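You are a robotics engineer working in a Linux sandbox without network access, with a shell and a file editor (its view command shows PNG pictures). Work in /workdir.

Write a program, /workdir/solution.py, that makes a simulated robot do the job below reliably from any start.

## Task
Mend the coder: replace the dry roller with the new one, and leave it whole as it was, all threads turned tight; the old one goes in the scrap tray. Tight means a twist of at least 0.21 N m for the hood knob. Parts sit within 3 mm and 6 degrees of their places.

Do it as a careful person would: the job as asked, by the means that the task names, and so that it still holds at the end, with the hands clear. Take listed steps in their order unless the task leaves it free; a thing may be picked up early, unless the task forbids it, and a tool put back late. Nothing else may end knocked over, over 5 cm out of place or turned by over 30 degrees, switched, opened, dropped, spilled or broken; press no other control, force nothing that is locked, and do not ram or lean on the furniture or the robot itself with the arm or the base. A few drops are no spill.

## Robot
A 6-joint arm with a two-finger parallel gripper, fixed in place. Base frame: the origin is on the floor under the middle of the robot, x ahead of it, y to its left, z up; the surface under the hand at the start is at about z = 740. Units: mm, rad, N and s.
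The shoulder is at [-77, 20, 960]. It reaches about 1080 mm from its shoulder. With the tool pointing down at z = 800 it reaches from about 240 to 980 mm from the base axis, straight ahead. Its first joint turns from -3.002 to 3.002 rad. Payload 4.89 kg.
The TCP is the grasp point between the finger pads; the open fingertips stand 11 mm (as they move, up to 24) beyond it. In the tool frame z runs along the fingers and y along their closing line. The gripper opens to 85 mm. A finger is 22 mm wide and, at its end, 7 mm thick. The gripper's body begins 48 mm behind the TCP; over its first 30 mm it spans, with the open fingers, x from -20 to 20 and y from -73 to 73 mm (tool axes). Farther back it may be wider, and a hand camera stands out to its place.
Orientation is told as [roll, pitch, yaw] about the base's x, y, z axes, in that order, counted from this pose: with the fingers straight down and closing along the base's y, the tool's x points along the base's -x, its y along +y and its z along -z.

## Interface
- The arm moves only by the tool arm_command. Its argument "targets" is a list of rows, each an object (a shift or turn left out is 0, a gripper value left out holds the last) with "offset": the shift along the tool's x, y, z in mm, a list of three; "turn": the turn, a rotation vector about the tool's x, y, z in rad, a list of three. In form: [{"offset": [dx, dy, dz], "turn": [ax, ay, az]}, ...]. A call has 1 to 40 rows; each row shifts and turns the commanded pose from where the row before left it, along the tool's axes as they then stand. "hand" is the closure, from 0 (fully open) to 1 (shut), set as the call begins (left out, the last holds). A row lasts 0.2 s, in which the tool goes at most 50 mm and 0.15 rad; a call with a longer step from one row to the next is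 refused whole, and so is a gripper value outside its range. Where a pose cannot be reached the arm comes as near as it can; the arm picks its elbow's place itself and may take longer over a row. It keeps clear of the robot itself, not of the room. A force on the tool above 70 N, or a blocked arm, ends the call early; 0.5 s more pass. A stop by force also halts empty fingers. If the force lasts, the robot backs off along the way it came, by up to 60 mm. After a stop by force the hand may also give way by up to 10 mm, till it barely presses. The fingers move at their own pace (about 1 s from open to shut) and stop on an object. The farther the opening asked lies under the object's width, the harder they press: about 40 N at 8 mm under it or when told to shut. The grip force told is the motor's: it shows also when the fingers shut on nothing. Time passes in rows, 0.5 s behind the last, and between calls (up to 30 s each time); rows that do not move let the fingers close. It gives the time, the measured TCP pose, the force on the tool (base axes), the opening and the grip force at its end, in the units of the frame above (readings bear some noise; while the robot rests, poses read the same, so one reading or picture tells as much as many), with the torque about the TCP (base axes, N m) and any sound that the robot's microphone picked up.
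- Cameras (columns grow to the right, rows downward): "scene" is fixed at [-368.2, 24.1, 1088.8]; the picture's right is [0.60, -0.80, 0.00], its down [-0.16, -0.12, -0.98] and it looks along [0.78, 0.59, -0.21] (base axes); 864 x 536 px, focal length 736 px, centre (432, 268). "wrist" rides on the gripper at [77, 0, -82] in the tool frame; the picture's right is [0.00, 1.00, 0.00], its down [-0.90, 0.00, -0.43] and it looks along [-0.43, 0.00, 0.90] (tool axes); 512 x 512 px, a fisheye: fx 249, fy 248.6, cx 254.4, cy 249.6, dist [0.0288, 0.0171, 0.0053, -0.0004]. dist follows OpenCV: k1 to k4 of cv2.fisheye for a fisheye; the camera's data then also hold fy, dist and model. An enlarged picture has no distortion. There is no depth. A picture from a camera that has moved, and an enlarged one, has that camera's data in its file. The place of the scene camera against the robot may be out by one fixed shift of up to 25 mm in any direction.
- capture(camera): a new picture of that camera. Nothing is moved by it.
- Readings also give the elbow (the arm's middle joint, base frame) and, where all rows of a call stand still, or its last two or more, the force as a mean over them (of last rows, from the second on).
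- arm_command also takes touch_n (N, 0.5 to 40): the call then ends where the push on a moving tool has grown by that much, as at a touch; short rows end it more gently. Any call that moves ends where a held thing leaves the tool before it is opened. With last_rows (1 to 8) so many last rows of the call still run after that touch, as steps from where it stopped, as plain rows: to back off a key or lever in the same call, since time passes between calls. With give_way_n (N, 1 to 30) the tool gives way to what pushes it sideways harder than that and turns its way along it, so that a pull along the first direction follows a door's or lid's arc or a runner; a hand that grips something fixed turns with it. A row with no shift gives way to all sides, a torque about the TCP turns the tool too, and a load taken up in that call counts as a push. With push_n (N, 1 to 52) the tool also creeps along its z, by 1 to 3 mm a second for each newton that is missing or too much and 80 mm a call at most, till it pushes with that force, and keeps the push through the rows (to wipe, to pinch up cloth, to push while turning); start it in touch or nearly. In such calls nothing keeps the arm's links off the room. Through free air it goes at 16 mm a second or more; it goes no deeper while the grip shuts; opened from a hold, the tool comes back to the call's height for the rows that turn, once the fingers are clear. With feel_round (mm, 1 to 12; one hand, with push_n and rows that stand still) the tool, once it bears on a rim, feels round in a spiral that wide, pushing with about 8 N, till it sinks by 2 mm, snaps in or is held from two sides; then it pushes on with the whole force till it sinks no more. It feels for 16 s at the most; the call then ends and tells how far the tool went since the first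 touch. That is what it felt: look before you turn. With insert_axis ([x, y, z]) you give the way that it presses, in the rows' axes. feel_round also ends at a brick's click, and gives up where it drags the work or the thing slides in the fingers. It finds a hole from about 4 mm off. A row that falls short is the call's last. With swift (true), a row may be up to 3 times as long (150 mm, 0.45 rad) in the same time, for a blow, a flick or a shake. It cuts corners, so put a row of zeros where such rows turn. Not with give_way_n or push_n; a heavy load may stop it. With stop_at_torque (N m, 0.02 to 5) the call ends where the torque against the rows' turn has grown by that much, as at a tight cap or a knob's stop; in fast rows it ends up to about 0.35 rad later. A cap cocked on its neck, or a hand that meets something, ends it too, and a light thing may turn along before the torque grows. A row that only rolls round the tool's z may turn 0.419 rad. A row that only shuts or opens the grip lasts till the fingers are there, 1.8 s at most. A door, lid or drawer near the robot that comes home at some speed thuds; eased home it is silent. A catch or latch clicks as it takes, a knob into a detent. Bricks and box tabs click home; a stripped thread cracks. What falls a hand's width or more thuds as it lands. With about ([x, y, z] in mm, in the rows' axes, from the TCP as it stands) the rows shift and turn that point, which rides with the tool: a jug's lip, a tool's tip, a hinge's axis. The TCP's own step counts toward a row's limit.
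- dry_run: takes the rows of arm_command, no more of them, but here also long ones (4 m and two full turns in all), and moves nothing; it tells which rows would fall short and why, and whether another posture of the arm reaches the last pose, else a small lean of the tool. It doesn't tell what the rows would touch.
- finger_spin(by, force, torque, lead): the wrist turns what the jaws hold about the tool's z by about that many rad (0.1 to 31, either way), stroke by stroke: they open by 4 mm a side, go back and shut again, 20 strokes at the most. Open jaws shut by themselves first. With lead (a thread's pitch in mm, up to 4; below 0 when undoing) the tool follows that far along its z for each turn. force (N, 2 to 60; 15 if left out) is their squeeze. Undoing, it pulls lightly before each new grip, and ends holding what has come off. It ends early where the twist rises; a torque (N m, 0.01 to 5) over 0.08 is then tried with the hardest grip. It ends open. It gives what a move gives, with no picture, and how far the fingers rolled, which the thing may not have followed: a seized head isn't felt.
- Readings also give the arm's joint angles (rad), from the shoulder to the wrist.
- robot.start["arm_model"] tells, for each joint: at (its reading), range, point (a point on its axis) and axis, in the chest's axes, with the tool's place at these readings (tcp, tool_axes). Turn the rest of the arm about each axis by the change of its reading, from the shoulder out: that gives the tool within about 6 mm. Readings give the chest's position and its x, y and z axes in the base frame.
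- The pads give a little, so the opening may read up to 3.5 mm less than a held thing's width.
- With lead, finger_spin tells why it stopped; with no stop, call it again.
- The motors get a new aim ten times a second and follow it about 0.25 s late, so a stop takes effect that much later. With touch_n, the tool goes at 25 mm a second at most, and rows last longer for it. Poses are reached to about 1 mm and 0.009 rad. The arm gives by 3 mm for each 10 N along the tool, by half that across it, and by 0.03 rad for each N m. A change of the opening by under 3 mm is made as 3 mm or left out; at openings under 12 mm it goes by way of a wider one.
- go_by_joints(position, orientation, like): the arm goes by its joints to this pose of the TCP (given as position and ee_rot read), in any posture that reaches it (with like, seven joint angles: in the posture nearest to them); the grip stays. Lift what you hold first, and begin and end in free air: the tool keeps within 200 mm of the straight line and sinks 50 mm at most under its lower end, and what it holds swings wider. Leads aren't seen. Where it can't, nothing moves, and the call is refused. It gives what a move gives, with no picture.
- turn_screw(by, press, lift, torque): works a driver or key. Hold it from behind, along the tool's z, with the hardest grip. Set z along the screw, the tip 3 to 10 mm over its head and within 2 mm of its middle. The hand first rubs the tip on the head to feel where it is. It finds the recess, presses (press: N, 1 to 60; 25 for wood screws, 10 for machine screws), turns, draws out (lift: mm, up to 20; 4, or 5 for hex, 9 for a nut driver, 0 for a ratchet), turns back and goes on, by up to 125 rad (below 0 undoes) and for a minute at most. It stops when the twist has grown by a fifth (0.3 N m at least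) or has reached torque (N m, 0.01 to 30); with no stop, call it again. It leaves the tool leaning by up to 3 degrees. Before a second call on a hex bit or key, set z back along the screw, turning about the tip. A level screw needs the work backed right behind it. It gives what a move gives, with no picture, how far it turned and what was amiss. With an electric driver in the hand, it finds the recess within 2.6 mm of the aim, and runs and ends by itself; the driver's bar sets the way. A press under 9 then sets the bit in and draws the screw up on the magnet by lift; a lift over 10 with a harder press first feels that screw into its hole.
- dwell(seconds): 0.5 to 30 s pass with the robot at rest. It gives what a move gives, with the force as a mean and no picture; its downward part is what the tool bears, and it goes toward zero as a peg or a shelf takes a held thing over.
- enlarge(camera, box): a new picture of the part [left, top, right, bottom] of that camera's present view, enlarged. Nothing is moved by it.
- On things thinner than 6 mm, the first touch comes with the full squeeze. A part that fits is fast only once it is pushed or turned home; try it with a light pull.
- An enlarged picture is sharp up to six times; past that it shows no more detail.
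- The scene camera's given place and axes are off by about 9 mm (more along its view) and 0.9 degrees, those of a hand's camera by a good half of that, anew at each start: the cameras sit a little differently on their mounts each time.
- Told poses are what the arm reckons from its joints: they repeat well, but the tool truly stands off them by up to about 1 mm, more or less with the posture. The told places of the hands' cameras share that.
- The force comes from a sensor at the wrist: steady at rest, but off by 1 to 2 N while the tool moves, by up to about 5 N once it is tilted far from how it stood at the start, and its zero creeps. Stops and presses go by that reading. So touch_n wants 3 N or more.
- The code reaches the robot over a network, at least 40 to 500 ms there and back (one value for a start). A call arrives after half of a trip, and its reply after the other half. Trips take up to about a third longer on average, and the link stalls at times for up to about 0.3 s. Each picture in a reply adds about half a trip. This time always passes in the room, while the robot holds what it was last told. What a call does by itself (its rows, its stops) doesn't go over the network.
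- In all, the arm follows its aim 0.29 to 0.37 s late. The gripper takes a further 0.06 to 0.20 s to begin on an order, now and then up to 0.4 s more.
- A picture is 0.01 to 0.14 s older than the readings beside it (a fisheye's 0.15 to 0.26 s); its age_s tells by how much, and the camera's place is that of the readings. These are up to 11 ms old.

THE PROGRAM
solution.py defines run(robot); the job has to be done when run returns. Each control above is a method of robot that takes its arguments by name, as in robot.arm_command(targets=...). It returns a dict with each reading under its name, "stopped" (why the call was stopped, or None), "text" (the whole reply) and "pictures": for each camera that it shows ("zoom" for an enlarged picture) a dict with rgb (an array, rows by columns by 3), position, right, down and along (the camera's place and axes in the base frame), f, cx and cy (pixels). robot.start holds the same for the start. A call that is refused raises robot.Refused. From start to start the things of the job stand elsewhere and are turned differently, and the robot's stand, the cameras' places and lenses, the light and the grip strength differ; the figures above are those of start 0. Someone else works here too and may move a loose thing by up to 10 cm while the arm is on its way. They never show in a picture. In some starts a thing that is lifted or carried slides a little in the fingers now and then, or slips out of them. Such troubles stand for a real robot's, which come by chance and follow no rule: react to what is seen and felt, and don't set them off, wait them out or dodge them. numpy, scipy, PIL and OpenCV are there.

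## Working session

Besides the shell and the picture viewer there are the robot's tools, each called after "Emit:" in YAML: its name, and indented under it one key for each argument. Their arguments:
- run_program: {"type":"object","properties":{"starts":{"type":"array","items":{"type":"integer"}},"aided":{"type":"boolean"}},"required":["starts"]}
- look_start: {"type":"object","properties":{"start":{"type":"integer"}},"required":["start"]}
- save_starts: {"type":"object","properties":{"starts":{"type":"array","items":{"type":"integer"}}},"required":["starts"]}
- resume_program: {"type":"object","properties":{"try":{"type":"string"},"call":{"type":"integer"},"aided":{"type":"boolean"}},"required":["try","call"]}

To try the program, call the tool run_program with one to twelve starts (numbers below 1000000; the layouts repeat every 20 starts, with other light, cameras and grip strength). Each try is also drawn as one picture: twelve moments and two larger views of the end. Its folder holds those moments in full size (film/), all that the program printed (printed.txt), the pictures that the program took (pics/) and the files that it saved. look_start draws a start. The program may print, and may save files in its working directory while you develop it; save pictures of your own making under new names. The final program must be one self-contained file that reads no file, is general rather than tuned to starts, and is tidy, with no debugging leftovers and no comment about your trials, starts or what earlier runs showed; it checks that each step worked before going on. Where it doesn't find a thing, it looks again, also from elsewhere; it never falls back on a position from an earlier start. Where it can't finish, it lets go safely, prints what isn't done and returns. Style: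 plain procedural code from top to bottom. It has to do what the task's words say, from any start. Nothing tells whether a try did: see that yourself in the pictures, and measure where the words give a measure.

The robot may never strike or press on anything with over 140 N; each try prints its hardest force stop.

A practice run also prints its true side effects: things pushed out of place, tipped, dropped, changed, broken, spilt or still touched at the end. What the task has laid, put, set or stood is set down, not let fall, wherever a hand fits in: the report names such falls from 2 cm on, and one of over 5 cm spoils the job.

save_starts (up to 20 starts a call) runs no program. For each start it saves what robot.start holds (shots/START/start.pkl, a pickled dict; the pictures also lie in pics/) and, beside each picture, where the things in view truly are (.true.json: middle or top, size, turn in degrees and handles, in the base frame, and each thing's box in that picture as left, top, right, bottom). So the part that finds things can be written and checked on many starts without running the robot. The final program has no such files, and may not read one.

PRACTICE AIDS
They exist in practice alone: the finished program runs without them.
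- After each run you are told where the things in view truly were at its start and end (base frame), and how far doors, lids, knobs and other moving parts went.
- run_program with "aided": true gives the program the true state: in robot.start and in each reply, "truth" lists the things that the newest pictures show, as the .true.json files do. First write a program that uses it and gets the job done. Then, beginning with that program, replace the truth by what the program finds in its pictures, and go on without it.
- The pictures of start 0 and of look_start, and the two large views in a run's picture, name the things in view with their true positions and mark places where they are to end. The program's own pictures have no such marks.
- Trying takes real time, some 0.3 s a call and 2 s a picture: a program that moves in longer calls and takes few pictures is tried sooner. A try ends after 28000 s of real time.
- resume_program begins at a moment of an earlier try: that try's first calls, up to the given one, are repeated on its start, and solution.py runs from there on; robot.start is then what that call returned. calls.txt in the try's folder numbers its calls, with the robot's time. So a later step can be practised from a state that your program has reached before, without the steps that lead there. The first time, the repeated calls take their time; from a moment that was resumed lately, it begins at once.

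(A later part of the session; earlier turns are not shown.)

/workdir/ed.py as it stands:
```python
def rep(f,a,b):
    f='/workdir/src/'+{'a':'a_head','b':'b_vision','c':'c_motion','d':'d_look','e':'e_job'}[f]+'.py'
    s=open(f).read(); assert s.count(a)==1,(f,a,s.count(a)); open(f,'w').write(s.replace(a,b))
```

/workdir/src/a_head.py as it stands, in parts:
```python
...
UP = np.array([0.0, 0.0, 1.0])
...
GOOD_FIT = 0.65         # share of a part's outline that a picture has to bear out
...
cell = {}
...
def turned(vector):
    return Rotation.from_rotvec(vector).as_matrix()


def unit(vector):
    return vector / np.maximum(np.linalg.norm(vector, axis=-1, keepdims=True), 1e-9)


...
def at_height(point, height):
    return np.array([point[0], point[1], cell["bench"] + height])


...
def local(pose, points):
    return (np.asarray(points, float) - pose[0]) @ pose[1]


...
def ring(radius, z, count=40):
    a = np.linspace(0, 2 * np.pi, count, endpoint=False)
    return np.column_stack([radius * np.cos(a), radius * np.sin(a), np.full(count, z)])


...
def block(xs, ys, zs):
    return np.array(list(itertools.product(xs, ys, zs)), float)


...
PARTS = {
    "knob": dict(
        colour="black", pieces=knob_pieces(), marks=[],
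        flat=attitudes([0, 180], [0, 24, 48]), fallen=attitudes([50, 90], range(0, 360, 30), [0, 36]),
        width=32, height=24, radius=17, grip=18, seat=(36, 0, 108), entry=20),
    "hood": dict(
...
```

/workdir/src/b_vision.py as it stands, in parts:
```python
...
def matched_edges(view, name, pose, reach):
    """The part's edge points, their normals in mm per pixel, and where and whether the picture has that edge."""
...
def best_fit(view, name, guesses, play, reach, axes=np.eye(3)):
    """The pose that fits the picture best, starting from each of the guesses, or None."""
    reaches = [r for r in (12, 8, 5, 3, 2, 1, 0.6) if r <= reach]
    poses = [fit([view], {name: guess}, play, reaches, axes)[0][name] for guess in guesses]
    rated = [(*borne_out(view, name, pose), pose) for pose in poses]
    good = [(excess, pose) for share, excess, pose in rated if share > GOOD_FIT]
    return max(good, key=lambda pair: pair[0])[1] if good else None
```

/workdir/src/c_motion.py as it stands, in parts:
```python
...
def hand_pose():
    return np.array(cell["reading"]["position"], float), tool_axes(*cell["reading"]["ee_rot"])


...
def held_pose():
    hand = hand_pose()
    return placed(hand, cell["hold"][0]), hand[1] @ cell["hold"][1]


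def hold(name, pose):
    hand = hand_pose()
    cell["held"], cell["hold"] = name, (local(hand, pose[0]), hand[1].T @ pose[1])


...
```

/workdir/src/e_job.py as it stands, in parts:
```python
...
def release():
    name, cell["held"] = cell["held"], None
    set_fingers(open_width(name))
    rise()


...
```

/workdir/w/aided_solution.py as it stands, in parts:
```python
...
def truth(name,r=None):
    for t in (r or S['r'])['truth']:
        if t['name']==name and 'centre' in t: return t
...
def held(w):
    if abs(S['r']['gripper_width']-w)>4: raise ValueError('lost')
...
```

```bash
cd /workdir && cat src/e_job.py && cat harness.py build.sh ed.py vw.py dev.py
```

```text
# ---------------------------------------------------------------- handling parts

def open_width(name):
    return min(85, PARTS[name]["width"] + 24)


def grip_point(name, pose, axes):
    """The TCP's place to grip a part, with the fingertips short of what it rests on."""
    point = pose[0] - PARTS[name]["grip"] * axes[:, 2]
    tips = placed((point, axes), block((-11, 11), (0,), (finger_reach(PARTS[name]["width"]),)))
    return point + axes[:, 2] * max(0, underside(name, pose) + 2 - tips[:, 2].min()) / axes[2, 2]


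def upright_lean(name, axis):
    """The lean that sets a part upright whose axis points this way in the tool's frame."""
    x, _, z = FINGERS_DOWN @ axis
    lean = -np.arctan2(x, z)
    lean = (lean + 1.2) % np.pi - 1.2 if "roller" in name else (lean + 2.4) % (2 * np.pi) - 2.4
    return lean if abs(lean) > 0.025 else 0.0


def choose_grip(name, pose):
    """The hand's yaw and lean to take a part: in reach, clear of other things, and fit to set it upright."""
    if on_seat(name, pose):
        return cell["facing"] if name == "knob" else heading(pose[1][:, 0] if name == "hood" else cell["coder"][1][:, 0]), 0
    if name == "hood":
        yaws = heading(pose[1][:, 0]) + np.array([0, np.pi])
    elif np.sin(tilt(pose)) > 0.15:
        yaws = heading(pose[1][:, 2]) + np.array([0, np.pi])
    else:
        yaws = cell["facing"] + np.radians(np.arange(0, 360, 15))
    grid, room = bench_room(name, pose)
    options = []
    for yaw, lean in itertools.product(yaws, (0, -0.3, -0.55)):
        axes = tool_axes(0, lean, yaw)
        point, needed = grip_point(name, pose, axes), upright_lean(name, pose[1][:, 2] @ axes)
        cost = crowding(grid, room, (point, axes), open_width(name)) + 0.05 * abs(wrapped(yaw - cell["facing"]))
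        cost += 2 * abs(lean) + 5 * abs(needed - np.clip(needed, *LEAN_RANGE))
        cost += sum(5 for other in cell["bumped"] if abs(wrapped(yaw - other)) < 0.4)
        options.append((cost, yaw, lean, point, axes[:, 2]))
    for _, yaw, lean, point, way in sorted(options, key=lambda option: option[0]):
        back = (point[2] - cell["bench"] - TRAVEL_HEIGHT) / way[2]
        if in_reach(point - back * way, yaw, lean, back):
            return yaw, lean
    raise RuntimeError(f"the {name} is out of reach")


def straddle(name, pose):
    """Bring the open fingers down round a part, looking at it on the way. Gives its pose."""
    yaw, lean = choose_grip(name, pose)
    axes = tool_axes(0, lean, yaw)
    point = grip_point(name, pose, axes)
    move(point + axes[:, 2] * (cell["bench"] + TRAVEL_HEIGHT - point[2]) / axes[2, 2], (yaw, lean), hand=closure(open_width(name)))
    for back in (max(35, min(70, cell["bench"] + TRAVEL_HEIGHT - point[2] - 10)), 35, 0):
        if move(grip_point(name, pose, axes) - back * axes[:, 2], (yaw, lean), longest=10, touch_n=4):
            cell["bumped"].append(yaw)
            raise RuntimeError(f"the hand touched something on its way to the {name}")
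        pose = seen_again(name, pose)
        if not pose or abs(local((pose[0], axes), hand_pose()[0])[1]) > 7:
            raise RuntimeError(f"the {name} is no longer where it was")
    return pose


def spin_knob(way, **options):
    """Turn the knob on its stud until finger_spin names a reason to stop. Gives that reply."""
    seat, start = seat_pose("knob")[0], hand_pose()[0][2]
    turns = 0
    for _ in range(7):
        reply = command("finger_spin", by=25 * way, force=20, lead=THREAD_PITCH * way, **options)
        cell["aim"] = hand_pose()
        if reply["stopped"] or "stopped:" in reply["text"]:
            return reply
        turns += float(reply["fingers rolled"]) / (2 * np.pi)
        lift = np.clip(start - turns * THREAD_PITCH - seat[2] - PARTS["knob"]["grip"], 0, THREAD_LENGTH)
        move(seat + UP * (PARTS["knob"]["grip"] + lift), (hand_angles()[0], 0))
    raise RuntimeError("the knob turns without end")


def take(name, pose):
    """Grip a part and lift it; the knob is first turned off its stud."""
    pose = straddle(name, pose)
    if name == "knob" and on_seat(name, pose):
        before = hand_pose()
        spin_knob(-1)
        middle = hand_pose()[0] - UP * (before[0][2] - pose[0][2])
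        pose = middle, hand_pose()[1] @ FINGERS_DOWN @ turned(UP * np.pi / 2)
    else:
        set_fingers(PARTS[name]["width"] - 8)
    if abs(cell["reading"]["gripper_width"] - PARTS[name]["width"]) > 4:
        set_fingers(open_width(name))
        raise RuntimeError(f"the fingers did not close on the {name}")
    hold(name, pose)
    cell["bumped"] = []
    position, axes = cell["aim"]
    move(position - 20 * axes[:, 2], longest=5)
    rise()


def release():
    name, cell["held"] = cell["held"], None
    set_fingers(open_width(name))
    rise()


def lower_onto(point, height, yaw):
    """Set the held part down, as upright as the hand can, on something at that height over the bench."""
    name = cell["held"]
    for clear in (None, 25, -8):
        lean = np.clip(upright_lean(name, cell["hold"][1][:, 2]), *LEAN_RANGE)
        axes = tool_axes(0, lean, yaw)
        pose = axes @ cell["hold"][0], axes @ cell["hold"][1]
        tips = block((-11, 11), (0,), (finger_reach(PARTS[name]["width"]),)) @ axes.T
        rest = at_height(point - pose[0], height - min(underside(name, pose), tips[:, 2].min()))
        if clear is None:
            move(at_height(rest, TRAVEL_HEIGHT), (yaw, lean))
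        elif move(rest + clear * UP, (yaw, lean), longest=10, touch_n=4):
            if hand_pose()[0][2] > rest[2] + 12:
                raise RuntimeError(f"something is in the way of the {name}")
            return release()
        check_hold()
    raise RuntimeError(f"the {name} came to no rest")


def park():
    """Set the held part down on a bare spot of the bench before the coder."""
    name = cell["held"]
    hover(cell["coder"][0])
    check_hold()
    grid, room = bench_room()
    x, y, _ = np.moveaxis(local(cell["coder"], grid), -1, 0)
    cost = np.hypot(x, y) + 6 * np.maximum(PARTS[name]["radius"] + 70 - room, 0) + 1000 * (y > -100)
    best = np.unravel_index(cost.argmin(), cost.shape)
    if room[best] < PARTS[name]["radius"] + 15:
        raise RuntimeError(f"there is no room on the bench for the {name}")
    lean = np.clip(upright_lean(name, cell["hold"][1][:, 2]), *LEAN_RANGE)
    options = []
    for turn in np.radians(np.arange(-150, 151, 30)):
        axes = tool_axes(0, lean, cell["facing"] + turn)
        hand = grid[best] + UP * PARTS[name]["height"] / 2 - axes @ cell["hold"][0], axes
        options.append((crowding(grid, room, hand, open_width(name)) + 0.1 * abs(turn), cell["facing"] + turn, hand[0]))
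    for _, yaw, point in sorted(options, key=lambda option: option[0]):
        if in_reach(at_height(point, TRAVEL_HEIGHT), yaw, lean):
            return lower_onto(grid[best], 0, yaw)
    raise RuntimeError(f"the arm does not reach the free spot for the {name}")


def seating_pose(name):
    """The TCP's place, and the hand's yaw and lean, that put the held part on its seat."""
    if not check_hold():
        raise RuntimeError(f"the picture does not show how the {name} sits in the fingers")
    middle, axes = cell["hold"]
    lean = upright_lean(name, axes[:, 2])
    if abs(lean) > 0.15 or abs(middle[0]) > 8 or not -4 < middle[2] - PARTS[name]["grip"] < 10:
        raise RuntimeError(f"the {name} needs a new grip")
    yaw = cell["facing"] if name == "knob" else heading(cell["coder"][1][:, 0])
    if name == "hood":
        yaw -= heading(tool_axes(0, lean, 0) @ axes[:, 0])
    rest = seat_pose(name)[0] + UP * (THREAD_LENGTH if name == "knob" else 0)
    return rest - tool_axes(0, lean, yaw) @ middle, (yaw, lean)


def seat(name):
    """Lower the held part onto its seat, feeling round for it if need be, and let go once it is down."""
    entry = UP * PARTS[name]["entry"]
    goal, angles = seating_pose(name)
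    move(at_height(goal, TRAVEL_HEIGHT), angles)
    for _ in range(3):
        for _ in range(3):
            move(goal + entry, angles, longest=20)
            goal, angles = seating_pose(name)
            if apart(hand_pose()[0], goal) < 0.8:
                break
        move(goal + entry, angles)
        move(goal - 5 * UP, angles, longest=10, touch_n=5)
        if hand_pose()[0][2] > goal[2] + 1.8:
            command("arm_command", targets=[STILL] * 5, push_n=12, feel_round=5)
            cell["aim"] = hand_pose()
        if hand_pose()[0][2] < goal[2] + 2.5:
            cell["held"] = None
            set_fingers(open_width(name))
            return
        move(cell["aim"][0] * [1, 1, 0] + UP * (goal + entry)[2], longest=10)
    raise RuntimeError(f"the {name} does not go onto its seat")


# ---------------------------------------------------------------- the steps of the job

def take_off(name):
    pose = locate(name)
    x, y, _ = local(cell["coder"], pose[0])
    if abs(x) < 110 + PARTS[name]["radius"] and abs(y) < 55 + PARTS[name]["radius"]:
        take(name, pose)
        park()


def in_tray(pose, tray):
    return (np.abs(local(tray, pose[0])) < [55, 40, 22]).all()


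def scrap(name):
    """Put a part into the scrap tray, unless it lies there, and see that it does."""
    for last in (False, True):
        tray, pose = locate("tray"), locate(name)
        if in_tray(pose, tray):
            return
        if last:
            raise RuntimeError(f"the {name} does not lie in the tray")
        take(name, pose)
        tray = locate("tray")
        across = heading(tray[1][:, 1])
        lower_onto(tray[0], 4, across if np.cos(across - cell["facing"]) > 0 else across + np.pi)


def tighten_knob():
    """Screw the knob down from where it stands on the stud."""
    move(seat_pose("knob")[0] + UP * (PARTS["knob"]["grip"] + THREAD_LENGTH), (cell["facing"], 0))
    if "rose to the torque" not in spin_knob(1, torque=TIGHT)["text"]:
        raise RuntimeError("the knob did not come tight")


def put_on(name):
    """Put a part on its seat, and check by eye and by touch that it is home."""
    take(name, locate(name))
    seat(name)
    if name == "knob":
        tighten_knob()
    rise()
    hover(seat_pose(name)[0], yaw=hand_angles()[0], hand=0.0)
    cell["seen"][name] = seat_pose(name)
    pose = sighted(name)
    if not pose or not on_seat(name, pose):
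        raise RuntimeError(f"the {name} is not on its seat")
    cell["seen"][name] = pose
    if "roller" not in name:
        high = felt_top(name, pose, 12 if name == "cap" else 4) - seat_pose(name)[0][2] - PARTS[name]["height"] / 2
        if high > 1.5:
            raise RuntimeError(f"the {name} stands {high:.1f} mm too high")


def persist(step, *arguments):
    """Try a step till it works, each time with an empty hand. Tells whether it did."""
    for _ in range(ATTEMPTS):
        try:
            rise()
            if cell["held"]:
                park()
            step(*arguments)
            return True
        except (RuntimeError, cell["robot"].Refused) as mishap:
            print(f"Trying again: {mishap}.")
    return False


def hands_clear():
    """Leave the hand open and high. What could not be parked is lowered where it is."""
    if cell["held"]:
        move(at_height(cell["aim"][0], 20), longest=10, touch_n=4)
        release()
    rise()
    set_fingers(85)


def run(robot):
    start = robot.start
    chest = np.array(start["chest position"], float), np.array(start["chest axes"], float).T
    cell.update({"robot": robot, "reading": start, "bench": 740.0, "mount": np.zeros(6), "held": None, "seen": {},
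                 "bumped": [], "pivot": placed(chest, start["arm_model"]["point"][0]),
                 "first view": as_view(start["pictures"]["wrist"], start)})
    cell["aim"] = hand_pose()
    steps = [("find the coder", measure_coder),
             ("unscrew the knob", take_off, "knob"),
             ("lift the hood off", take_off, "hood"),
             ("pull the cap off", take_off, "cap"),
             ("put the dry roller into the scrap tray", scrap, "dry roller"),
             ("put the new roller on", put_on, "new roller"),
             ("press the cap on", put_on, "cap"),
             ("put the hood on", put_on, "hood"),
             ("screw the knob tight", put_on, "knob")]
    while steps and persist(*steps[0][1:]):
        steps.pop(0)
    persist(rise)
    try:
        hands_clear()
    except (RuntimeError, robot.Refused) as mishap:
        print(f"The hand may not be clear: {mishap}.")
    print("Not done: " + "; ".join(step[0] for step in steps) + "." if steps else "The coder is mended.")


# ======== development harness
import sys,time,pickle,io
_run=run
TN={'knob':'hood knob','hood':'amber hood','cap':'red retaining cap','dry roller':'dry roller','new roller':'new roller','tray':'scrap tray'}
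_log=None; _views=[]; _n=[0]
def _p(*a): print(*a,file=_log,flush=True)
def _f(x):
    if isinstance(x,tuple) and len(x)==2 and getattr(x[1],'shape',None)==(3,3): return f"{x[0].round(1)}{np.degrees(Rotation.from_matrix(x[1]).as_euler('ZYZ' if x[1][2,2]<.9999 else 'ZYX')).round(1)}"
    if isinstance(x,dict): return 'view' if 'rgb' in x else str({k:_f(v) for k,v in x.items()})
    if isinstance(x,(list,tuple)): return '['+','.join(_f(v) for v in x[:3])+']'
    if isinstance(x,(float,np.floating)): return f'{x:.2f}'
    if isinstance(x,np.ndarray): return str(x.round(2)) if x.size<7 else 'arr'
    return str(x)
class _R:
    def __init__(s,r): s.r=r; s.start=r.start; s.Refused=r.Refused
    def __getattr__(s,name):
        def f(**kw):
            r=getattr(s.r,name)(**kw); _n[0]+=1
            if 'position' in r:
                extra=[l for l in r['text'].split('\n') if l.split(':')[0] not in ('time','position','ee_rot','ft_force','mean force','torque','gripper_width','grasp_force','joint angles','elbow','chest position','chest axes',"joints allow a turn about the tool's z of")]
                _p('     ',_n[0],name,{k:(round(v,2) if isinstance(v,float) else v) for k,v in kw.items() if k!='targets'},'t',r['time'],r['position'],r['ee_rot'],'F',r.get('mean force',r['ft_force']),'T',r['torque'],'w',r['gripper_width'],'j7',r['joint angles'][6],[e.replace('the force on the tool changed by as much as was asked; the commanded pose now lies on the row\'s line, as far along as the tool got','TOUCH')[:250] for e in extra] or '')
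            elif name=='dry_run':
                if 'would fall short' in r: _p('     ',_n[0],'dry_run short')
            else:
                _p('     ',_n[0],name,kw.get('box',''),'truth',[(t['name'][:9],t['centre'],t['yaw'],t['tilt']) for t in r.get('truth',[]) if 'centre' in t and t['name']!='leaflet'] or '')
            return r
        return f
def _trace(name):
    g=globals()[name]
    def f(*a,**k):
        if name not in('best_fit','borne_out','seen_again','check_hold','felt_top','choose_grip','seating_pose','sighted','patches'): _p(name,*[_f(x) for x in a if not callable(x)])
        t=time.time()
        try: r=g(*a,**k)
        except RuntimeError as e: _p('!!',name,e); raise
        if name=='best_fit':
            v=a[0]
            if not _views or _views[-1]['v']['rgb'] is not v['rgb']: _views.append(dict(n=_n[0],v={k:x for k,x in v.items() if k!='maps'},fits=[],cell={k:cell.get(k) for k in('mount','white','bench','coder')}))
            _views[-1]['fits'].append((a[1],a[2],a[3:],r))
            _p('   fit',a[1],len(a[2]),'from',_f(a[2][0]) if a[2] else '','->',_f(r),_f(borne_out(v,a[1],r)[0]) if r else '',f'{time.time()-t:.1f}s')
        elif name=='check_hold': _p('   hold',r,cell['hold'][0].round(1),'lean',round(np.degrees(upright_lean(cell['held'],cell['hold'][1][:,2])),1))
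        elif name in('felt_top','choose_grip','seating_pose','patches'): _p('  ',name,'->',_f(r) if name!='patches' else [p.round().tolist() for p in r])
        elif name=='measure_coder': _p('   coder',_f(cell['coder']),cell['mount'].round(3))
        return r
    globals()[name]=f
for _name in 'best_fit check_hold felt_top choose_grip seating_pose patches locate take park seat lower_onto put_on take_off scrap measure_coder tighten_knob'.split(): _trace(_name)
def run(robot):
    global _log
    np.set_printoptions(precision=2,suppress=True,linewidth=200)
    _log=open('log.txt','w')
    try: _run(_R(robot))
    finally:
        for e in _views: e['v']['rgb']=cv2.imencode('.jpg',e['v']['rgb'],[1,97])[1]
        pickle.dump(_views,open('views.pkl','wb'))
#!/bin/bash
# build.sh [extra files]: solution.py from the source parts
cd /workdir; cat src/a_head.py src/b_vision.py src/c_motion.py src/d_look.py src/e_job.py "$@" > solution.py; python -c "import ast;ast.parse(open('solution.py').read())"; wc -l solution.py
def rep(f,a,b):
    f='/workdir/src/'+{'a':'a_head','b':'b_vision','c':'c_motion','d':'d_look','e':'e_job'}[f]+'.py'
    s=open(f).read(); assert s.count(a)==1,(f,a,s.count(a)); open(f,'w').write(s.replace(a,b))
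exec(open('/workdir/dev.py').read())
import sys
d=sys.argv[1]; W=pickle.load(open(d+'/views.pkl','rb'))
def get(e):
    cell.update(e['cell']); v=dict(e['v'],maps={}); v['rgb']=cv2.imdecode(e['v']['rgb'],1); return v
if __name__=='__main__':
  want=[int(a) for a in sys.argv[2:]]; ims=[]
  for e in W:
    if e['n'] not in want: continue
    v=get(e); n,G,a,r=e['fits'][-1]
    if r is None:
        reaches=[x for x in (12,8,5,3,2,1,.6) if x<=a[1]]
        P=[fit([v],{n:g},a[0],reaches,*a[2:])[0][n] for g in G] or [None]; r=max(P,key=lambda p:borne_out(v,n,p)[0]) if G else None
    im=overlay(v,{n:r} if r else {}); cv2.putText(im,f"{e['n']} {n} {borne_out(v,n,r)[0] if r else 0:.2f} {'' if e['fits'][-1][3] else 'FAILED'}",(5,25),0,.7,(255,0,0),2); ims.append(im)
  sheet(ims,min(3,len(ims)),512,'w/a.png')
import glob,pickle,time
exec(open('/workdir/src/a_head.py').read()); exec(open('/workdir/src/b_vision.py').read())
from logs import *
np.set_printoptions(precision=2,suppress=True,linewidth=200)
cell['mount']=np.zeros(6); cell['bench']=740.
TN={'knob':'hood knob','hood':'amber hood','cap':'red retaining cap','dry roller':'dry roller','new roller':'new roller','tray':'scrap tray'}
def V(e): return as_view(e['pic'],dict(position=e['pos'],ee_rot=Rotation.from_matrix(e['R']@FINGERS_DOWN).as_euler('xyz'),gripper_width=e['w']))
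def T(e,n):
    t=e['truth'][TN[n]]; return np.array(t['centre']),turned(UP*np.radians(t['yaw']))
def overlay(v,poses,reach=1):
    im=v['rgb'].copy(); im[~usable_map(v)]=im[~usable_map(v)]//2+np.array([0,0,80],np.uint8)
    for n,p in poses.items():
        pts,nr,f,ok=matched_edges(v,n,p,reach); px=project(v,placed(p,pts))
        for a,b,c,o in zip(px,f,nr,ok): cv2.circle(im,tuple(np.round(a*8).astype(int)),8,(0,255,0) if o and abs((a-b)@c)<.5 else (255,0,255),-1,shift=3)
    return im
def setup(d,L,M=None):
    cell['mount']=np.zeros(6) if M is None else M[d]; cell['white']=bench_colour(V(L[0])); c=T(L[0],'hood'); cell['coder']=(c[0]*[1,1,0]+UP*740,c[1])
def TT(L,i,n):
    while TN[n] not in L[i]['truth']: i-=1
    p=T(L[i],n)
    return (p[0],p[1]@turned(UP*np.radians(-18))) if n=='knob' else p
def rv(A,B): return np.degrees(Rotation.from_matrix(B@A.T).as_rotvec())
```

```bash
cd /workdir && cat > e1.py <<'EOF'
from ed import rep
rep('a','''        pieces=[np.vstack([ring(8, 0, 12) + corner for corner in block((-57, 57), (-42, 42), (-15, 15))])],
        width=100, height=30, radius=80),''','''        pieces=[np.vstack([ring(radius, z, 16) + corner for radius, z in ((9.5, 15), (6, -12.5), (1, -15))
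                           for corner in block((-55.5, 55.5), (-40.5, 40.5), (0,))])],
        width=100, height=30, radius=80),''')
rep('b','''inner = np.interp(back, [0, 36, tip + 44, tip + 46], [half - 1, half - 1, 10, 0])''',
 '''inner = np.interp(back, [0, 36, tip + 44, tip + 51, tip + 52], [half - 1, half - 1, 12, 9, 0])''')
rep('b','''    hits = seen & (miss < np.maximum(0.5 + PARTS[name]["radius"] / 150, np.linalg.norm(normals, axis=1)))''',
 '''    hits = seen & (miss < np.maximum(PARTS[name]["slack"], np.linalg.norm(normals, axis=1)))''')
rep('b','''matched_edges(view, name, pose, 1.5)''','''matched_edges(view, name, pose, PARTS[name]["slack"] + 0.9)''')
rep('a','''width=36, height=32, radius=18, grip=17,''','''width=36, height=32, radius=18, slack=0.6, grip=17,''')
rep('a','''width=32, height=24, radius=17, grip=18,''','''width=32, height=24, radius=17, slack=0.6, grip=18,''')
rep('a','''width=56, height=60, radius=63, grip=24,''','''width=56, height=60, radius=63, slack=0.9, grip=24,''')
rep('a','''width=22, height=14, radius=11, grip=19,''','''width=22, height=14, radius=11, slack=0.6, grip=19,''')
rep('a','''width=100, height=30, radius=80),''','''width=100, height=30, radius=80, slack=2.2),''')
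rep('a','''# (outline, the way it faces). flat, fallen: the ways it can rest. grip: how far beyond the
# TCP its middle is held. seat: its middle's place in the coder's frame. entry: how far
# over the seat it is clear of spindle and stud.''','''# (outline, the way it faces). flat, fallen: the ways it can rest. slack: how far an edge
# may lie off. grip: how far beyond the TCP its middle is held. seat: its middle's place in
# the coder's frame. entry: how far over the seat it is clear of spindle and stud.''')
rep('b','''def best_fit(view, name, guesses, play, reach, axes=np.eye(3)):''','''def best_fit(view, name, guesses, play, reach, axes=np.eye(3), least=GOOD_FIT):''')
rep('b','''if share > GOOD_FIT]''','''if share > least]''')
rep('d','''    for play in ((4, 4, 0.2, 0.002, 0.002, 0.15), (4, 4, 4, 0.1, 0.1, 0.15)):
        found = best_fit(view, name, [pose], play, 5)
        if found:
            return found
    return None
''','''    level, loose = (4, 4, 0.2, 0.002, 0.002, 0.15), (4, 4, 4, 0.1, 0.1, 0.15)
    for play, least in ((level, 0.75), (loose, 0.75), (level, 0.5)):
        found = best_fit(view, name, [pose], play, 5, least=least)
        if found:
            return found
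    return None
''')
EOF
python e1.py; ls runs | tail -5; ls runs/017*; sed 's/truth.*//' runs/017*/log.txt | grep -v "enlarge\|capture" | awk '/arm_command/ && !/TOUCH|heard|feel/ {next} {print}' | cut -c1-200 | head -150
```

```text
014_start7
014_start9
015_start0
016_start0
017_start0
calls.txt
film
film.png
log.txt
pics
printed.txt
solution.py
views.pkl
measure_coder
   patches -> [[362.0, 620.0, 836.0]]
   fit hood 27 from [344.3 619.9 806. ][0. 0. 0.] -> [378.3 620.6 805.2][179.3  -0.   -0. ] 0.90 0.8s
   fit knob 3 from [342.3 621.  847.2][0. 0. 0.] -> None  0.1s
   fit knob 3 from [414.3 620.1 847.2][0. 0. 0.] -> [415.5 620.8 845.9][-18.6  -0.    0. ] 0.69 0.1s
      18 arm_command {'touch_n': 4} t 27.8 [420.9, 619.7, 883.5] [0.002, -0.004, 1.555] F [0.3, 0.6, 1.1] T [-0.05, 0.0, 0.03] w 0.0 j7 -0.7 ['stopped in row 6: TOUCH']
   felt_top -> 859.82
   coder [384.5 620.2 739.8][-0.5  0.   0. ] [-1.72  1.27  1.34 -0.01 -0.01 -0.01]
take_off knob
locate knob
   fit knob 1 from [420.6 619.8 847.8][-18.4   0.    0. ] -> [420.3 620.7 847.8][-18.4  -0.    0. ] 0.79 0.0s
take knob [420.3 620.7 847.8][-18.4  -0.    0. ]
   choose_grip -> [1.56,0]
   fit knob 1 from [420.3 620.7 847.8][-18.4  -0.    0. ] -> [420.4 620.4 847.8][-18.5   0.    0. ] 0.78 0.0s
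   fit knob 1 from [420.4 620.4 847.8][-18.5   0.    0. ] -> [420.5 620.9 847.8][-18.5  -0.   -0. ] 0.80 0.0s
   fit knob 1 from [420.5 620.9 847.8][-18.5  -0.   -0. ] -> [420.5 621.  847.8][-18.7  -0.    0. ] 0.87 0.0s
      30 finger_spin {'by': -25, 'force': 20, 'lead': -1.25} t 111.1 [419.8, 620.3, 869.7] [0.009, -0.002, -2.805] F [-0.26, 0.02, -0.01] T [0.0, -0.05, 0.0] w 48.4 j7 -2.62 ['fingers rolled: -14.486'
      32 finger_spin {'by': -25, 'force': 20, 'lead': -1.25} t 179.1 [420.0, 619.9, 872.2] [-0.012, -0.003, -2.812] F [0.07, -0.12, -0.26] T [0.06, -0.02, 0.01] w 48.4 j7 -2.618 ['fingers rolled: -12.
      34 finger_spin {'by': -25, 'force': 20, 'lead': -1.25} t 244.3 [419.7, 620.3, 878.8] [-0.012, 0.008, -2.808] F [0.1, 0.1, -0.6] T [-0.02, 0.03, -0.01] w 32.5 j7 -2.62 ['fingers rolled: -12.566',
park
   fit knob 1 from [384.6 620.  906.6][179.5  -0.1   0.2] -> [385.5 620.4 907.1][-164.7   -0.2    0.2] 0.91 0.1s
   hold True [-0.6 -0.6 17.7] lean 0.0
lower_onto [332.8  479.6  739.82] 0 1.04
   fit knob 1 from [332.3 479.3 906.8][165.4  -0.    0.2] -> [332.1 479.8 907. ][165.7  -0.1   0.3] 0.89 0.0s
   hold True [-0.9 -0.2 17.5] lean 0.0
   fit knob 1 from [332.6 480.1 776.8][165.7  -0.2   0.2] -> [332.6 479.8 776.4][165.9  -0.2   0.3] 0.98 0.1s
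   hold True [-0.7 -0.3 17.9] lean 0.0
      46 arm_command {'touch_n': 4} t 265.0 [332.0, 479.8, 770.6] [0.002, 0.002, 1.04] F [-0.3, 0.0, 0.3] T [0.03, -0.05, 0.02] w 32.5 j7 -0.232 ['stopped in row 5: TOUCH']
take_off hood
locate hood
   fit hood 1 from [384.5 620.2 805.8][-0.5  0.   0. ] -> [385.2 620.8 805.9][-0.5 -0.  -0. ] 0.95 0.1s
take hood [385.2 620.8 805.9][-0.5 -0.  -0. ]
   choose_grip -> [-0.01,0]
   fit hood 1 from [385.2 620.8 805.9][-0.5 -0.  -0. ] -> [385.4 620.1 805.9][-0.5 -0.  -0. ] 0.90 0.0s
   fit hood 1 from [385.4 620.1 805.9][-0.5 -0.  -0. ] -> [385.6 620.  805.9][-0.5 -0.  -0. ] 0.91 0.1s
   fit hood 1 from [385.6 620.  805.9][-0.5 -0.  -0. ] -> [384.5 620.1 806. ][-0.5 -0.  -0. ] 0.93 0.0s
park
   fit hood 1 from [384.7 619.4 900.4][89.1 -0.   0. ] -> [385.  618.4 897.8][89.1  0.2  0. ] 0.94 0.0s
   hold True [ 1.8 -0.2 26.7] lean 0.0
lower_onto [206.3  489.4  739.82] 0 2.09
   fit hood 1 from [205.8 489.5 898. ][119.1   0.3   0.1] -> [206.6 489.7 898. ][118.9   0.6   0.1] 0.92 0.0s
   hold True [ 2.1 -1.  26.7] lean 0.0
   fit hood 1 from [206.1 489.7 796.6][118.9   0.6  -0. ] -> [205.8 489.5 796.2][118.7   0.7  -0. ] 0.92 0.0s
   hold True [ 2.1 -0.6 27.1] lean 0.0
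      71 arm_command {'touch_n': 4} t 306.1 [204.6, 491.8, 799.2] [0.002, 0.0, 2.082] F [0.0, 0.0, 0.2] T [0.06, 0.02, 0.02] w 56.0 j7 -1.061 ['stopped in row 4: TOUCH']
take_off cap
locate cap
   fit cap 1 from [378.5 620.3 821.8][-0.5  0.   0. ] -> [378.7 620.7 821.9][-0.4  0.  -0. ] 1.00 0.0s
take cap [378.7 620.7 821.9][-0.4  0.  -0. ]
   choose_grip -> [-0.01,0]
   fit cap 1 from [378.7 620.7 821.9][-0.4  0.  -0. ] -> [378.9 619.7 821.9][-0.1  0.  -0. ] 1.00 0.0s
   fit cap 1 from [378.9 619.7 821.9][-0.1  0.  -0. ] -> [378.7 620.  822. ][ 0.2  0.  -0. ] 1.00 0.0s
   fit cap 1 from [378.7 620.  822. ][ 0.2  0.  -0. ] -> [378.8 620.  822.1][ 1.  0. -0.] 0.97 0.0s
      85 arm_command {} t 329.2 [379.1, 619.9, 860.9] [0.002, -0.003, -0.009] F [0.03, -0.14, -0.36] T [0.02, 0.03, 0.0] w 22.0 j7 0.911 ['heard: pop']
park
   fit cap 1 from [384.5 619.1 905.5][91.1  0.3  0. ] -> [385.1 618.5 906.3][90.5  0.2 -0. ] 0.92 0.0s
   hold True [ 1.2 -0.6 18.4] lean 0.0
lower_onto [438.4  475.5  739.82] 0 0.51
   fit cap 1 from [438.4 475.6 907.2][30.7 -0.  -0.5] -> [438.3 476.2 906.8][30.1  0.  -0.5] 0.92 0.0s
   hold True [ 1.  -0.1 18.8] lean 0.0
   fit cap 1 from [438.9 476.8 772.8][29.6  0.1 -0. ] -> [439.1 477.2 772.7][29.   0.1 -0. ] 0.90 0.0s
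   hold True [ 0.6  0.2 18.9] lean 0.0
      96 arm_command {'touch_n': 4} t 348.3 [439.5, 476.3, 766.5] [0.002, -0.002, 0.511] F [0.3, -0.3, 0.6] T [0.07, 0.04, 0.02] w 22.0 j7 0.166 ['stopped in row 5: TOUCH']
scrap dry roller
locate tray
   patches -> [[64.0, 582.0, 761.0], [332.0, 642.0, 761.0]]
   fit tray 9 from [331.2 644.9 754.8][0. 0. 0.] -> None  0.2s
   fit tray 9 from [ 58.3 583.2 754.8][0. 0. 0.] -> None  0.2s
   fit tray 36 from [331.2 644.9 754.8][0. 0. 0.] -> None  0.7s
   fit tray 9 from [ 58.3 583.2 754.8][0. 0. 0.] -> [ 59.2 582.  748.1][38.   0.  -0.4] 0.80 0.2s
   fit tray 1 from [ 59.2 582.  748.1][38.   0.  -0.4] -> None  0.0s
   fit tray 1 from [ 59.2 582.  748.1][38.   0.  -0.4] -> [ 65.6 576.7 755.2][37.7 -0.7 -0.1] 1.00 0.0s
locate dry roller
   fit dry roller 1 from [378.5 620.3 797.8][-0.5  0.   0. ] -> [378.9 620.6 797.8][-1.2 -0.   0. ] 0.94 0.0s
take dry roller [378.9 620.6 797.8][-1.2 -0.   0. ]
   choose_grip -> [-0.01,0]
   fit dry roller 1 from [378.9 620.6 797.8][-1.2 -0.   0. ] -> [378.7 619.9 797.8][-2.3 -0.   0. ] 0.87 0.0s
   fit dry roller 1 from [378.7 619.9 797.8][-2.3 -0.   0. ] -> [379.  619.9 797.9][-2.4 -0.   0. ] 0.85 0.0s
   fit dry roller 1 from [379.  619.9 797.9][-2.4 -0.   0. ] -> [379.1 620.2 797.9][-2.8 -0.   0. ] 0.70 0.0s
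locate tray
   fit tray 1 from [ 65.6 576.7 755.2][37.7 -0.7 -0.1] -> [ 65.4 577.3 755.2][37.7 -0.7 -0.1] 0.88 0.0s
lower_onto [ 65.41 577.27 755.23] 4 2.23
   fit dry roller 1 from [ 65.2 577.3 907.8][125.2  -0.3   0.4] -> [ 65.6 577.3 912.3][-35.2   1.3 159.7] 0.97 0.0s
   hold True [-0.  -0.6 13. ] lean 0.0
   fit dry roller 1 from [ 66.2 577.  784.2][-34.7   1.3 159.7] -> [ 65.5 577.7 783.9][-43.1   2.  165.4] 0.99 0.0s
   hold True [-1.  -0.4 13.3] lean 2.1
      127 arm_command {'touch_n': 4} t 399.6 [65.5, 577.2, 772.3] [-0.004, 0.024, 2.234] F [-0.3, -0.4, 0.0] T [0.06, -0.03, 0.02] w 36.0 j7 -0.899 ['stopped in row 5: TOUCH']
locate tray
   fit tray 1 from [ 65.4 577.3 755.2][37.7 -0.7 -0.1] -> [ 65.2 577.3 755.2][37.7 -0.7 -0.1] 0.98 0.0s
locate dry roller
   fit dry roller 1 from [ 65.4 578.  759. ][122.3  -0.7   0. ] -> [ 67.5 577.  759. ][123.   -0.7   0. ] 0.77 0.0s
put_on new roller
locate new roller
   patches -> [[245.0, 842.0, 762.0], [268.0, 938.0, 762.0], [335.0, 482.0, 762.0], [413.0, 702.0, 762.0], [535.0, 525.0, 762.0]]
   fit new roller 1 from [414.1 706.4 755.3][0. 0. 0.] -> None  0.0s
   fit new roller 1 from [333.7 481.5 755.3][0. 0. 0.] -> None  0.0s
   fit new roller 1 from [538.1 526.2 755.3][0. 0. 0.] -> [536.9 525.6 755.3][ 3.4 -0.   0. ] 1.00 0.0s
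   fit new roller 1 from [536.9 525.6 755.3][ 3.4 -0.   0. ] -> [535.9 527.  755.3][ 5.1 -0.   0. ] 1.00 0.0s
take new roller [535.9 527.  755.3][ 5.1 -0.   0. ]
   choose_grip -> [2.61,0]
   fit new roller 1 from [535.9 527.  755.3][ 5.1 -0.   0. ] -> [535.  526.8 755.4][ 4.7 -0.   0. ] 1.00 0.0s
   fit new roller 1 from [535.  526.8 755.4][ 4.7 -0.   0. ] -> [534.6 526.8 755.4][ 4.2 -0.   0. ] 1.00 0.0s
   fit new roller 1 from [534.6 526.8 755.4][ 4.2 -0.   0. ] -> [534.3 526.6 755.5][ 4.4 -0.   0. ] 0.89 0.0s
seat new roller
   fit new roller 1 from [533.8 526.7 907.1][ 4.4 -0.   0. ] -> [535.4 526.9 907.8][-31.7   0.9  36.7] 0.96 0.0s
   hold True [ 0.8 -0.6 16.4] lean 0.0
   seating_pose -> [[379.38 620.84 814.19],[-0.01,0.00]]
   fit new roller 1 from [378.  619.7 847.3][158.3   1.   57. ] -> [378.3 620.1 847.1][162.3   1.2  53.1] 0.93 0.0s
   hold True [ 0.5 -0.2 16.6] lean 0.0
   seating_pose -> [[379.08 620.45 814.4 ],[-0.01,0.00]]
      162 arm_command {'touch_n': 5} t 449.9 [378.9, 620.0, 814.9] [0.007, -0.002, -0.005] F [-0.6, 0.0, 0.6] T [0.02, -0.1, 0.02] w 36.0 j7 0.908 ['stopped in row 7: TOUCH']
   fit new roller 1 from [378.5 620.3 797.8][-0.5  0.   0. ] -> [378.9 619.9 797.8][-1. -0. -0.] 0.91 0.0s
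put_on cap
locate cap
   fit cap 1 from [438.9 476.2 747.6][29.   0.1 -0. ] -> [439.4 476.4 747.6][29.2  0.1 -0. ] 0.94 0.0s
take cap [439.4 476.4 747.6][29.2  0.1 -0. ]
   choose_grip -> [2.35,0]
   fit cap 1 from [439.4 476.4 747.6][29.2  0.1 -0. ] -> [438.7 476.1 747.7][29.1  0.1 -0. ] 0.96 0.0s
   fit cap 1 from [438.7 476.1 747.7][29.1  0.1 -0. ] -> [438.8 476.1 747.7][29.2  0.1 -0. ] 0.97 0.0s
   fit cap 1 from [438.8 476.1 747.7][29.2  0.1 -0. ] -> [438.5 475.9 747.7][29.5  0.1 -0. ] 0.95 0.0s
seat cap
   fit cap 1 from [438.1 476.8 905.9][29.5  0.1 -0. ] -> [438.7 477.  906.2][29.3  0.1 -0. ] 0.95 0.0s
   hold True [-0.3 -0.6 18.4] lean 0.0
   seating_pose -> [[378.23 620.85 840.26],[-0.01,0.00]]
   fit cap 1 from [378.4 619.9 837.9][-105.7   -0.1   -0.1] -> [379.  620.5 838.2][-105.3   -0.2   -0.2] 0.93 0.0s
   hold True [-0.9  0.  18.1] lean 0.0
   seating_pose -> [[377.63 620.25 839.92],[-0.01,0.00]]
      188 arm_command {'touch_n': 5} t 491.8 [377.6, 620.2, 841.2] [-0.003, 0.0, -0.007] F [-1.3, 0.0, -2.0] T [-0.02, -0.01, 0.02] w 21.6 j7 0.913 ['heard: snap', 'stopped in row 4: TOUCH']
   fit cap 1 from [378.5 620.3 821.8][-0.5  0.   0. ] -> [378.5 620.  821.9][-0.2  0.   0. ] 1.00 0.0s
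      195 arm_command {'touch_n': 12} t 502.9 [378.7, 620.5, 852.7] [0.0, 0.002, -0.009] F [0.3, 0.0, 1.2] T [0.04, 0.02, 0.01] w 0.0 j7 0.911 ['stopped in row 9: TOUCH']
   felt_top -> 829.02
put_on hood
locate hood
   fit hood 1 from [206.1 490.2 772.1][118.7   0.6  -0. ] -> [205.7 490.4 772.1][118.5   0.6  -0. ] 0.79 0.0s
take hood [205.7 490.4 772.1][118.5   0.6  -0. ]
   choose_grip -> [2.07,0]
   fit hood 1 from [205.7 490.4 772.1][118.5   0.6  -0. ] -> [206.7 490.6 772.1][118.9   0.6  -0. ] 0.78 0.0s
   fit hood 1 from [206.7 490.6 772.1][118.9   0.6  -0. ] -> [206.9 490.6 772.2][118.9   0.5  -0. ] 0.69 0.0s
   fit hood 1 from [206.9 490.6 772.2][118.9   0.5  -0. ] -> None  0.0s
   fit hood 1 from [206.9 490.6 772.2][118.9   0.5  -0. ] -> [205.7 490.2 770.8][118.7  -0.2   0. ] 0.95 0.0s
seat hood
   fit hood 1 from [205.8 490.1 899.5][118.8  -0.1   0.5] -> [207.  491.4 899.6][119.4  -0.6   0.5] 0.89 0.0s
   hold True [-0.3 -0.2 25.1] lean 0.0
   seating_pose -> [[384.28 620.39 830.93],[-0.03,0.00]]
   fit hood 1 from [384.3 620.8 886.3][-0.5 -0.6  0. ] -> [384.6 620.9 885.9][-1.  -0.3  0. ] 0.77 0.0s
   hold True [-0.5 -0.  25.5] lean 0.0
   seating_pose -> [[384.03 620.25 831.28],[-0.02,0.00]]
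      217 arm_command {'touch_n': 5} t 540.5 [384.1, 621.0, 845.7] [0.007, 0.002, -0.017] F [0.1, -0.5, -1.0] T [0.06, 0.01, 0.0] w 56.4 j7 0.913 ['stopped in row 8: TOUCH']
      218 arm_command {'push_n': 12, 'feel_round': 5} t 543.4 [383.8, 620.5, 831.9] [0.0, 0.012, -0.012] F [-1.51, -1.85, 4.34] T [0.15, 0.15, -0.02] w 56.4 j7 0.906 ['the tool went since the first to
   fit hood 1 from [384.5 620.2 805.8][-0.5  0.   0. ] -> [385.9 620.4 805.8][-0.5 -0.  -0. ] 0.91 0.0s
```

```bash
cd /workdir && python -c "import scipy,cv2,numpy,sys;print(scipy.__version__,cv2.__version__,numpy.__version__,sys.version)"; nproc; cat > e2.py <<'EOF'
from ed import rep
rep('a','''def tool_axes(roll, lean, yaw):''','''def swung(axes, way):
    """The axes turned the shortest way till their z runs along this line."""
    way = unit(way) * np.sign(way @ axes[:, 2])
    return turned(unit(np.cross(axes[:, 2], way)) * np.arccos(min(1, way @ axes[:, 2]))) @ axes


def tool_axes(roll, lean, yaw):''')
rep('c','''def hold(name, pose):
    hand = hand_pose()
    cell["held"], cell["hold"] = name, (local(hand, pose[0]), hand[1].T @ pose[1])
''','''def hold(name, pose):
    """Note how a part sits in the fingers, which set it square to their closing line."""
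    hand = hand_pose()
    axes = hand[1].T @ pose[1]
    cell["held"], cell["hold"] = name, (local(hand, pose[0]), swung(axes, axes[:, 2] * [1, 0, 1]))
''')
rep('d','''(2, 1, 2, 0.002, 0.02, 0.2), 3, tool)''','''(3, 1, 4, 0.002, 0.02, 0.2), 5, tool)''')
rep('e','''                raise RuntimeError(f"something is in the way of the {name}")
            return release()
''','''                raise RuntimeError(f"something is in the way of the {name}")
            middle, axes = held_pose()
            cell["seen"][name] = at_height(middle, height + PARTS[name]["height"] / 2), swung(axes, UP)
            return release()
''')
EOF
python e2.py && ./build.sh harness.py; cat > lg.sh <<'EOF'
#!/bin/bash
sed 's/truth.*//' $1/log.txt | grep -v "enlarge\|capture" | awk '/arm_command/ && !/TOUCH|heard|feel|stopped|left/ {next} {print}' | cut -c1-${2:-220}
EOF
chmod +x lg.sh
```

```text
1.16.1 4.12.0 2.3.5 3.13.15 (main, Aug  5 2026, 12:25:43) [GCC 15.3.0]
2
1085 solution.py
```

Emit:
run_program:
  starts: [1,7,10,12,17,19]
  aided: true

```text
start 1: the program ran to its end; ended at 544 s after 236 calls; force stops 0; side effects: none; picture: runs/018_start1/film.png
truly, at the start (base frame, mm): new roller middle [591.0, 330.0, 756.0], turned 138.0 degrees; amber hood middle [675.0, 344.0, 806.0], turned -45.0 degrees; hood knob middle [700.0, 318.0, 848.0], turned -45.0 degrees; scrap tray top [450.0, 385.0, 744.0], turned -21.0 degrees; scrap tray middle [450.0, 385.0, 755.0], turned -21.0 degrees
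truly, at the end (base frame, mm): new roller middle [591.0, 330.0, 756.0], turned 138.0 degrees; amber hood middle [757.0, 120.0, 770.0], turned 45.0 degrees; red retaining cap middle [682.0, 176.0, 747.0], turned -75.0 degrees; hood knob middle [600.0, 217.0, 752.0], turned -15.0 degrees; dry roller middle [449.0, 384.0, 760.0], turned 69.0 degrees; scrap tray top [450.0, 385.0, 744.0], turned -21.0 degrees; scrap tray middle [450.0, 385.0, 755.0], turned -21.0 degrees; leaflet middle [865.0, 470.0, 873.0], turned -51.0 degrees
Trying again: the hand touched something on its way to the new roller.
Trying again: the hand touched something on its way to the new roller.
Trying again: the hand touched something on its way to the new roller.
Trying again: the hand touched something on its way to the new roller.
Trying again: the hand touched something on its way to the new roller.
Trying again: the hand touched something on its way to the new roller.
Trying again: the hand touched something on its way to the new roller.
Trying again: the hand touched something on its way to the new roller.
Not done: put the new roller on; press the cap on; put the hood on; screw the knob tight.

start 7: the program ran to its end; ended at 741 s after 267 calls; force stops 0; side effects: none; picture: runs/018_start7/film.png
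truly, at the start (base frame, mm): new roller middle [740.0, 121.0, 756.0], turned 134.0 degrees; amber hood middle [781.0, 238.0, 806.0], turned -45.0 degrees; hood knob middle [806.0, 212.0, 848.0], turned -45.0 degrees; scrap tray top [559.0, 389.0, 744.0], turned -80.0 degrees; scrap tray middle [559.0, 389.0, 755.0], turned -80.0 degrees
truly, at the end (base frame, mm): amber hood middle [781.0, 237.0, 806.0], turned -45.0 degrees; hood knob middle [806.0, 212.0, 848.0], turned -115.0 degrees; dry roller middle [558.0, 388.0, 760.0], turned 10.0 degrees; scrap tray top [559.0, 389.0, 744.0], turned -80.0 degrees; leaflet middle [935.0, 380.0, 873.0], turned -51.0 degrees; scrap tray middle [559.0, 389.0, 755.0], turned -80.0 degrees
The coder is mended.

start 10: the program ran to its end; ended at 738 s after 286 calls; force stops 0; side effects: none; picture: runs/018_start10/film.png
truly, at the start (base frame, mm): new roller middle [765.0, -112.0, 756.0], turned -52.0 degrees; amber hood middle [670.0, 166.0, 806.0], turned -90.0 degrees; hood knob middle [670.0, 130.0, 848.0], turned -90.0 degrees; scrap tray top [679.0, 477.0, 744.0], turned -67.0 degrees
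truly, at the end (base frame, mm): amber hood middle [670.0, 165.0, 806.0], turned -90.0 degrees; hood knob middle [670.0, 130.0, 848.0], turned -149.0 degrees; dry roller middle [677.0, 476.0, 760.0], turned 23.0 degrees; scrap tray top [679.0, 477.0, 744.0], turned -67.0 degrees; leaflet middle [911.0, 207.0, 873.0], turned -99.0 degrees; scrap tray middle [679.0, 477.0, 755.0], turned -67.0 degrees
Trying again: the hood is no longer where it was.
The coder is mended.

start 12: the program ran to its end; ended at 768 s after 301 calls; force stops 0; side effects: none; picture: runs/018_start12/film.png
truly, at the start (base frame, mm): new roller middle [258.0, 737.0, 756.0], turned -81.0 degrees; amber hood middle [434.0, 670.0, 806.0], turned 0.0 degrees; red retaining cap middle [428.0, 670.0, 822.0], turned 0.0 degrees; hood knob middle [470.0, 670.0, 848.0], turned 0.0 degrees; dry roller middle [428.0, 670.0, 798.0], turned 0.0 degrees; scrap tray top [139.0, 712.0, 744.0], turned 7.0 degrees
truly, at the end (base frame, mm): new roller middle [428.0, 670.0, 798.0], turned 84.0 degrees; amber hood middle [435.0, 670.0, 806.0], turned 0.0 degrees; red retaining cap middle [428.0, 670.0, 822.0], turned 0.0 degrees; hood knob middle [470.0, 670.0, 848.0], turned -45.0 degrees; dry roller middle [139.0, 711.0, 760.0], turned 97.0 degrees; scrap tray top [139.0, 713.0, 744.0], turned 7.0 degrees; leaflet middle [379.0, 938.0, 873.0], turned 1.0 degrees; scrap tray middle [139.0, 713.0, 755.0], turned 7.0 degrees
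Trying again: the hood slipped out of the fingers.
Trying again: the cap is no longer where it was.
The coder is mended.

start 17: the program ran to its end; ended at 795 s after 318 calls; force stops 0; side effects: none; picture: runs/018_start17/film.png
truly, at the start (base frame, mm): new roller middle [602.0, 819.0, 756.0], turned 71.0 degrees; amber hood middle [334.0, 770.0, 806.0], turned 0.0 degrees; hood knob middle [370.0, 770.0, 848.0], turned 0.0 degrees; dry roller middle [328.0, 770.0, 798.0], turned 0.0 degrees; scrap tray top [102.0, 815.0, 744.0], turned -8.0 degrees
truly, at the end (base frame, mm): new roller middle [328.0, 770.0, 798.0], turned 26.0 degrees; amber hood middle [334.0, 770.0, 806.0], turned 0.0 degrees; hood knob middle [370.0, 770.0, 848.0], turned -51.0 degrees; dry roller middle [103.0, 814.0, 760.0], turned 82.0 degrees; scrap tray top [102.0, 815.0, 744.0], turned -8.0 degrees; leaflet middle [410.0, 1021.0, 873.0], turned -3.0 degrees; scrap tray middle [102.0, 815.0, 755.0], turned -8.0 degrees
Trying again: the new roller needs a new grip.
The coder is mended.

start 19: the program ran to its end; ended at 1227 s after 335 calls; force stops 0; side effects: none; picture: runs/018_start19/film.png
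truly, at the start (base frame, mm): new roller middle [248.0, -639.0, 756.0], turned -86.0 degrees; amber hood middle [379.0, -639.0, 806.0], turned -135.0 degrees; hood knob middle [354.0, -665.0, 848.0], turned -135.0 degrees; dry roller middle [383.0, -635.0, 798.0], turned -135.0 degrees; scrap tray top [632.0, -502.0, 744.0], turned -170.0 degrees; scrap tray middle [632.0, -502.0, 755.0], turned -170.0 degrees
truly, at the end (base frame, mm): new roller middle [383.0, -635.0, 798.0], turned 155.0 degrees; amber hood middle [379.0, -640.0, 806.0], turned -135.0 degrees; hood knob middle [354.0, -665.0, 848.0], turned 81.0 degrees; dry roller middle [632.0, -501.0, 760.0], turned -80.0 degrees; scrap tray top [632.0, -502.0, 744.0], turned -170.0 degrees; leaflet middle [510.0, -849.0, 873.0], turned -144.0 degrees; scrap tray middle [632.0, -502.0, 755.0], turned -170.0 degrees
Trying again: the hood is no longer where it was.
Trying again: the knob is not on its seat.
The coder is mended.
```

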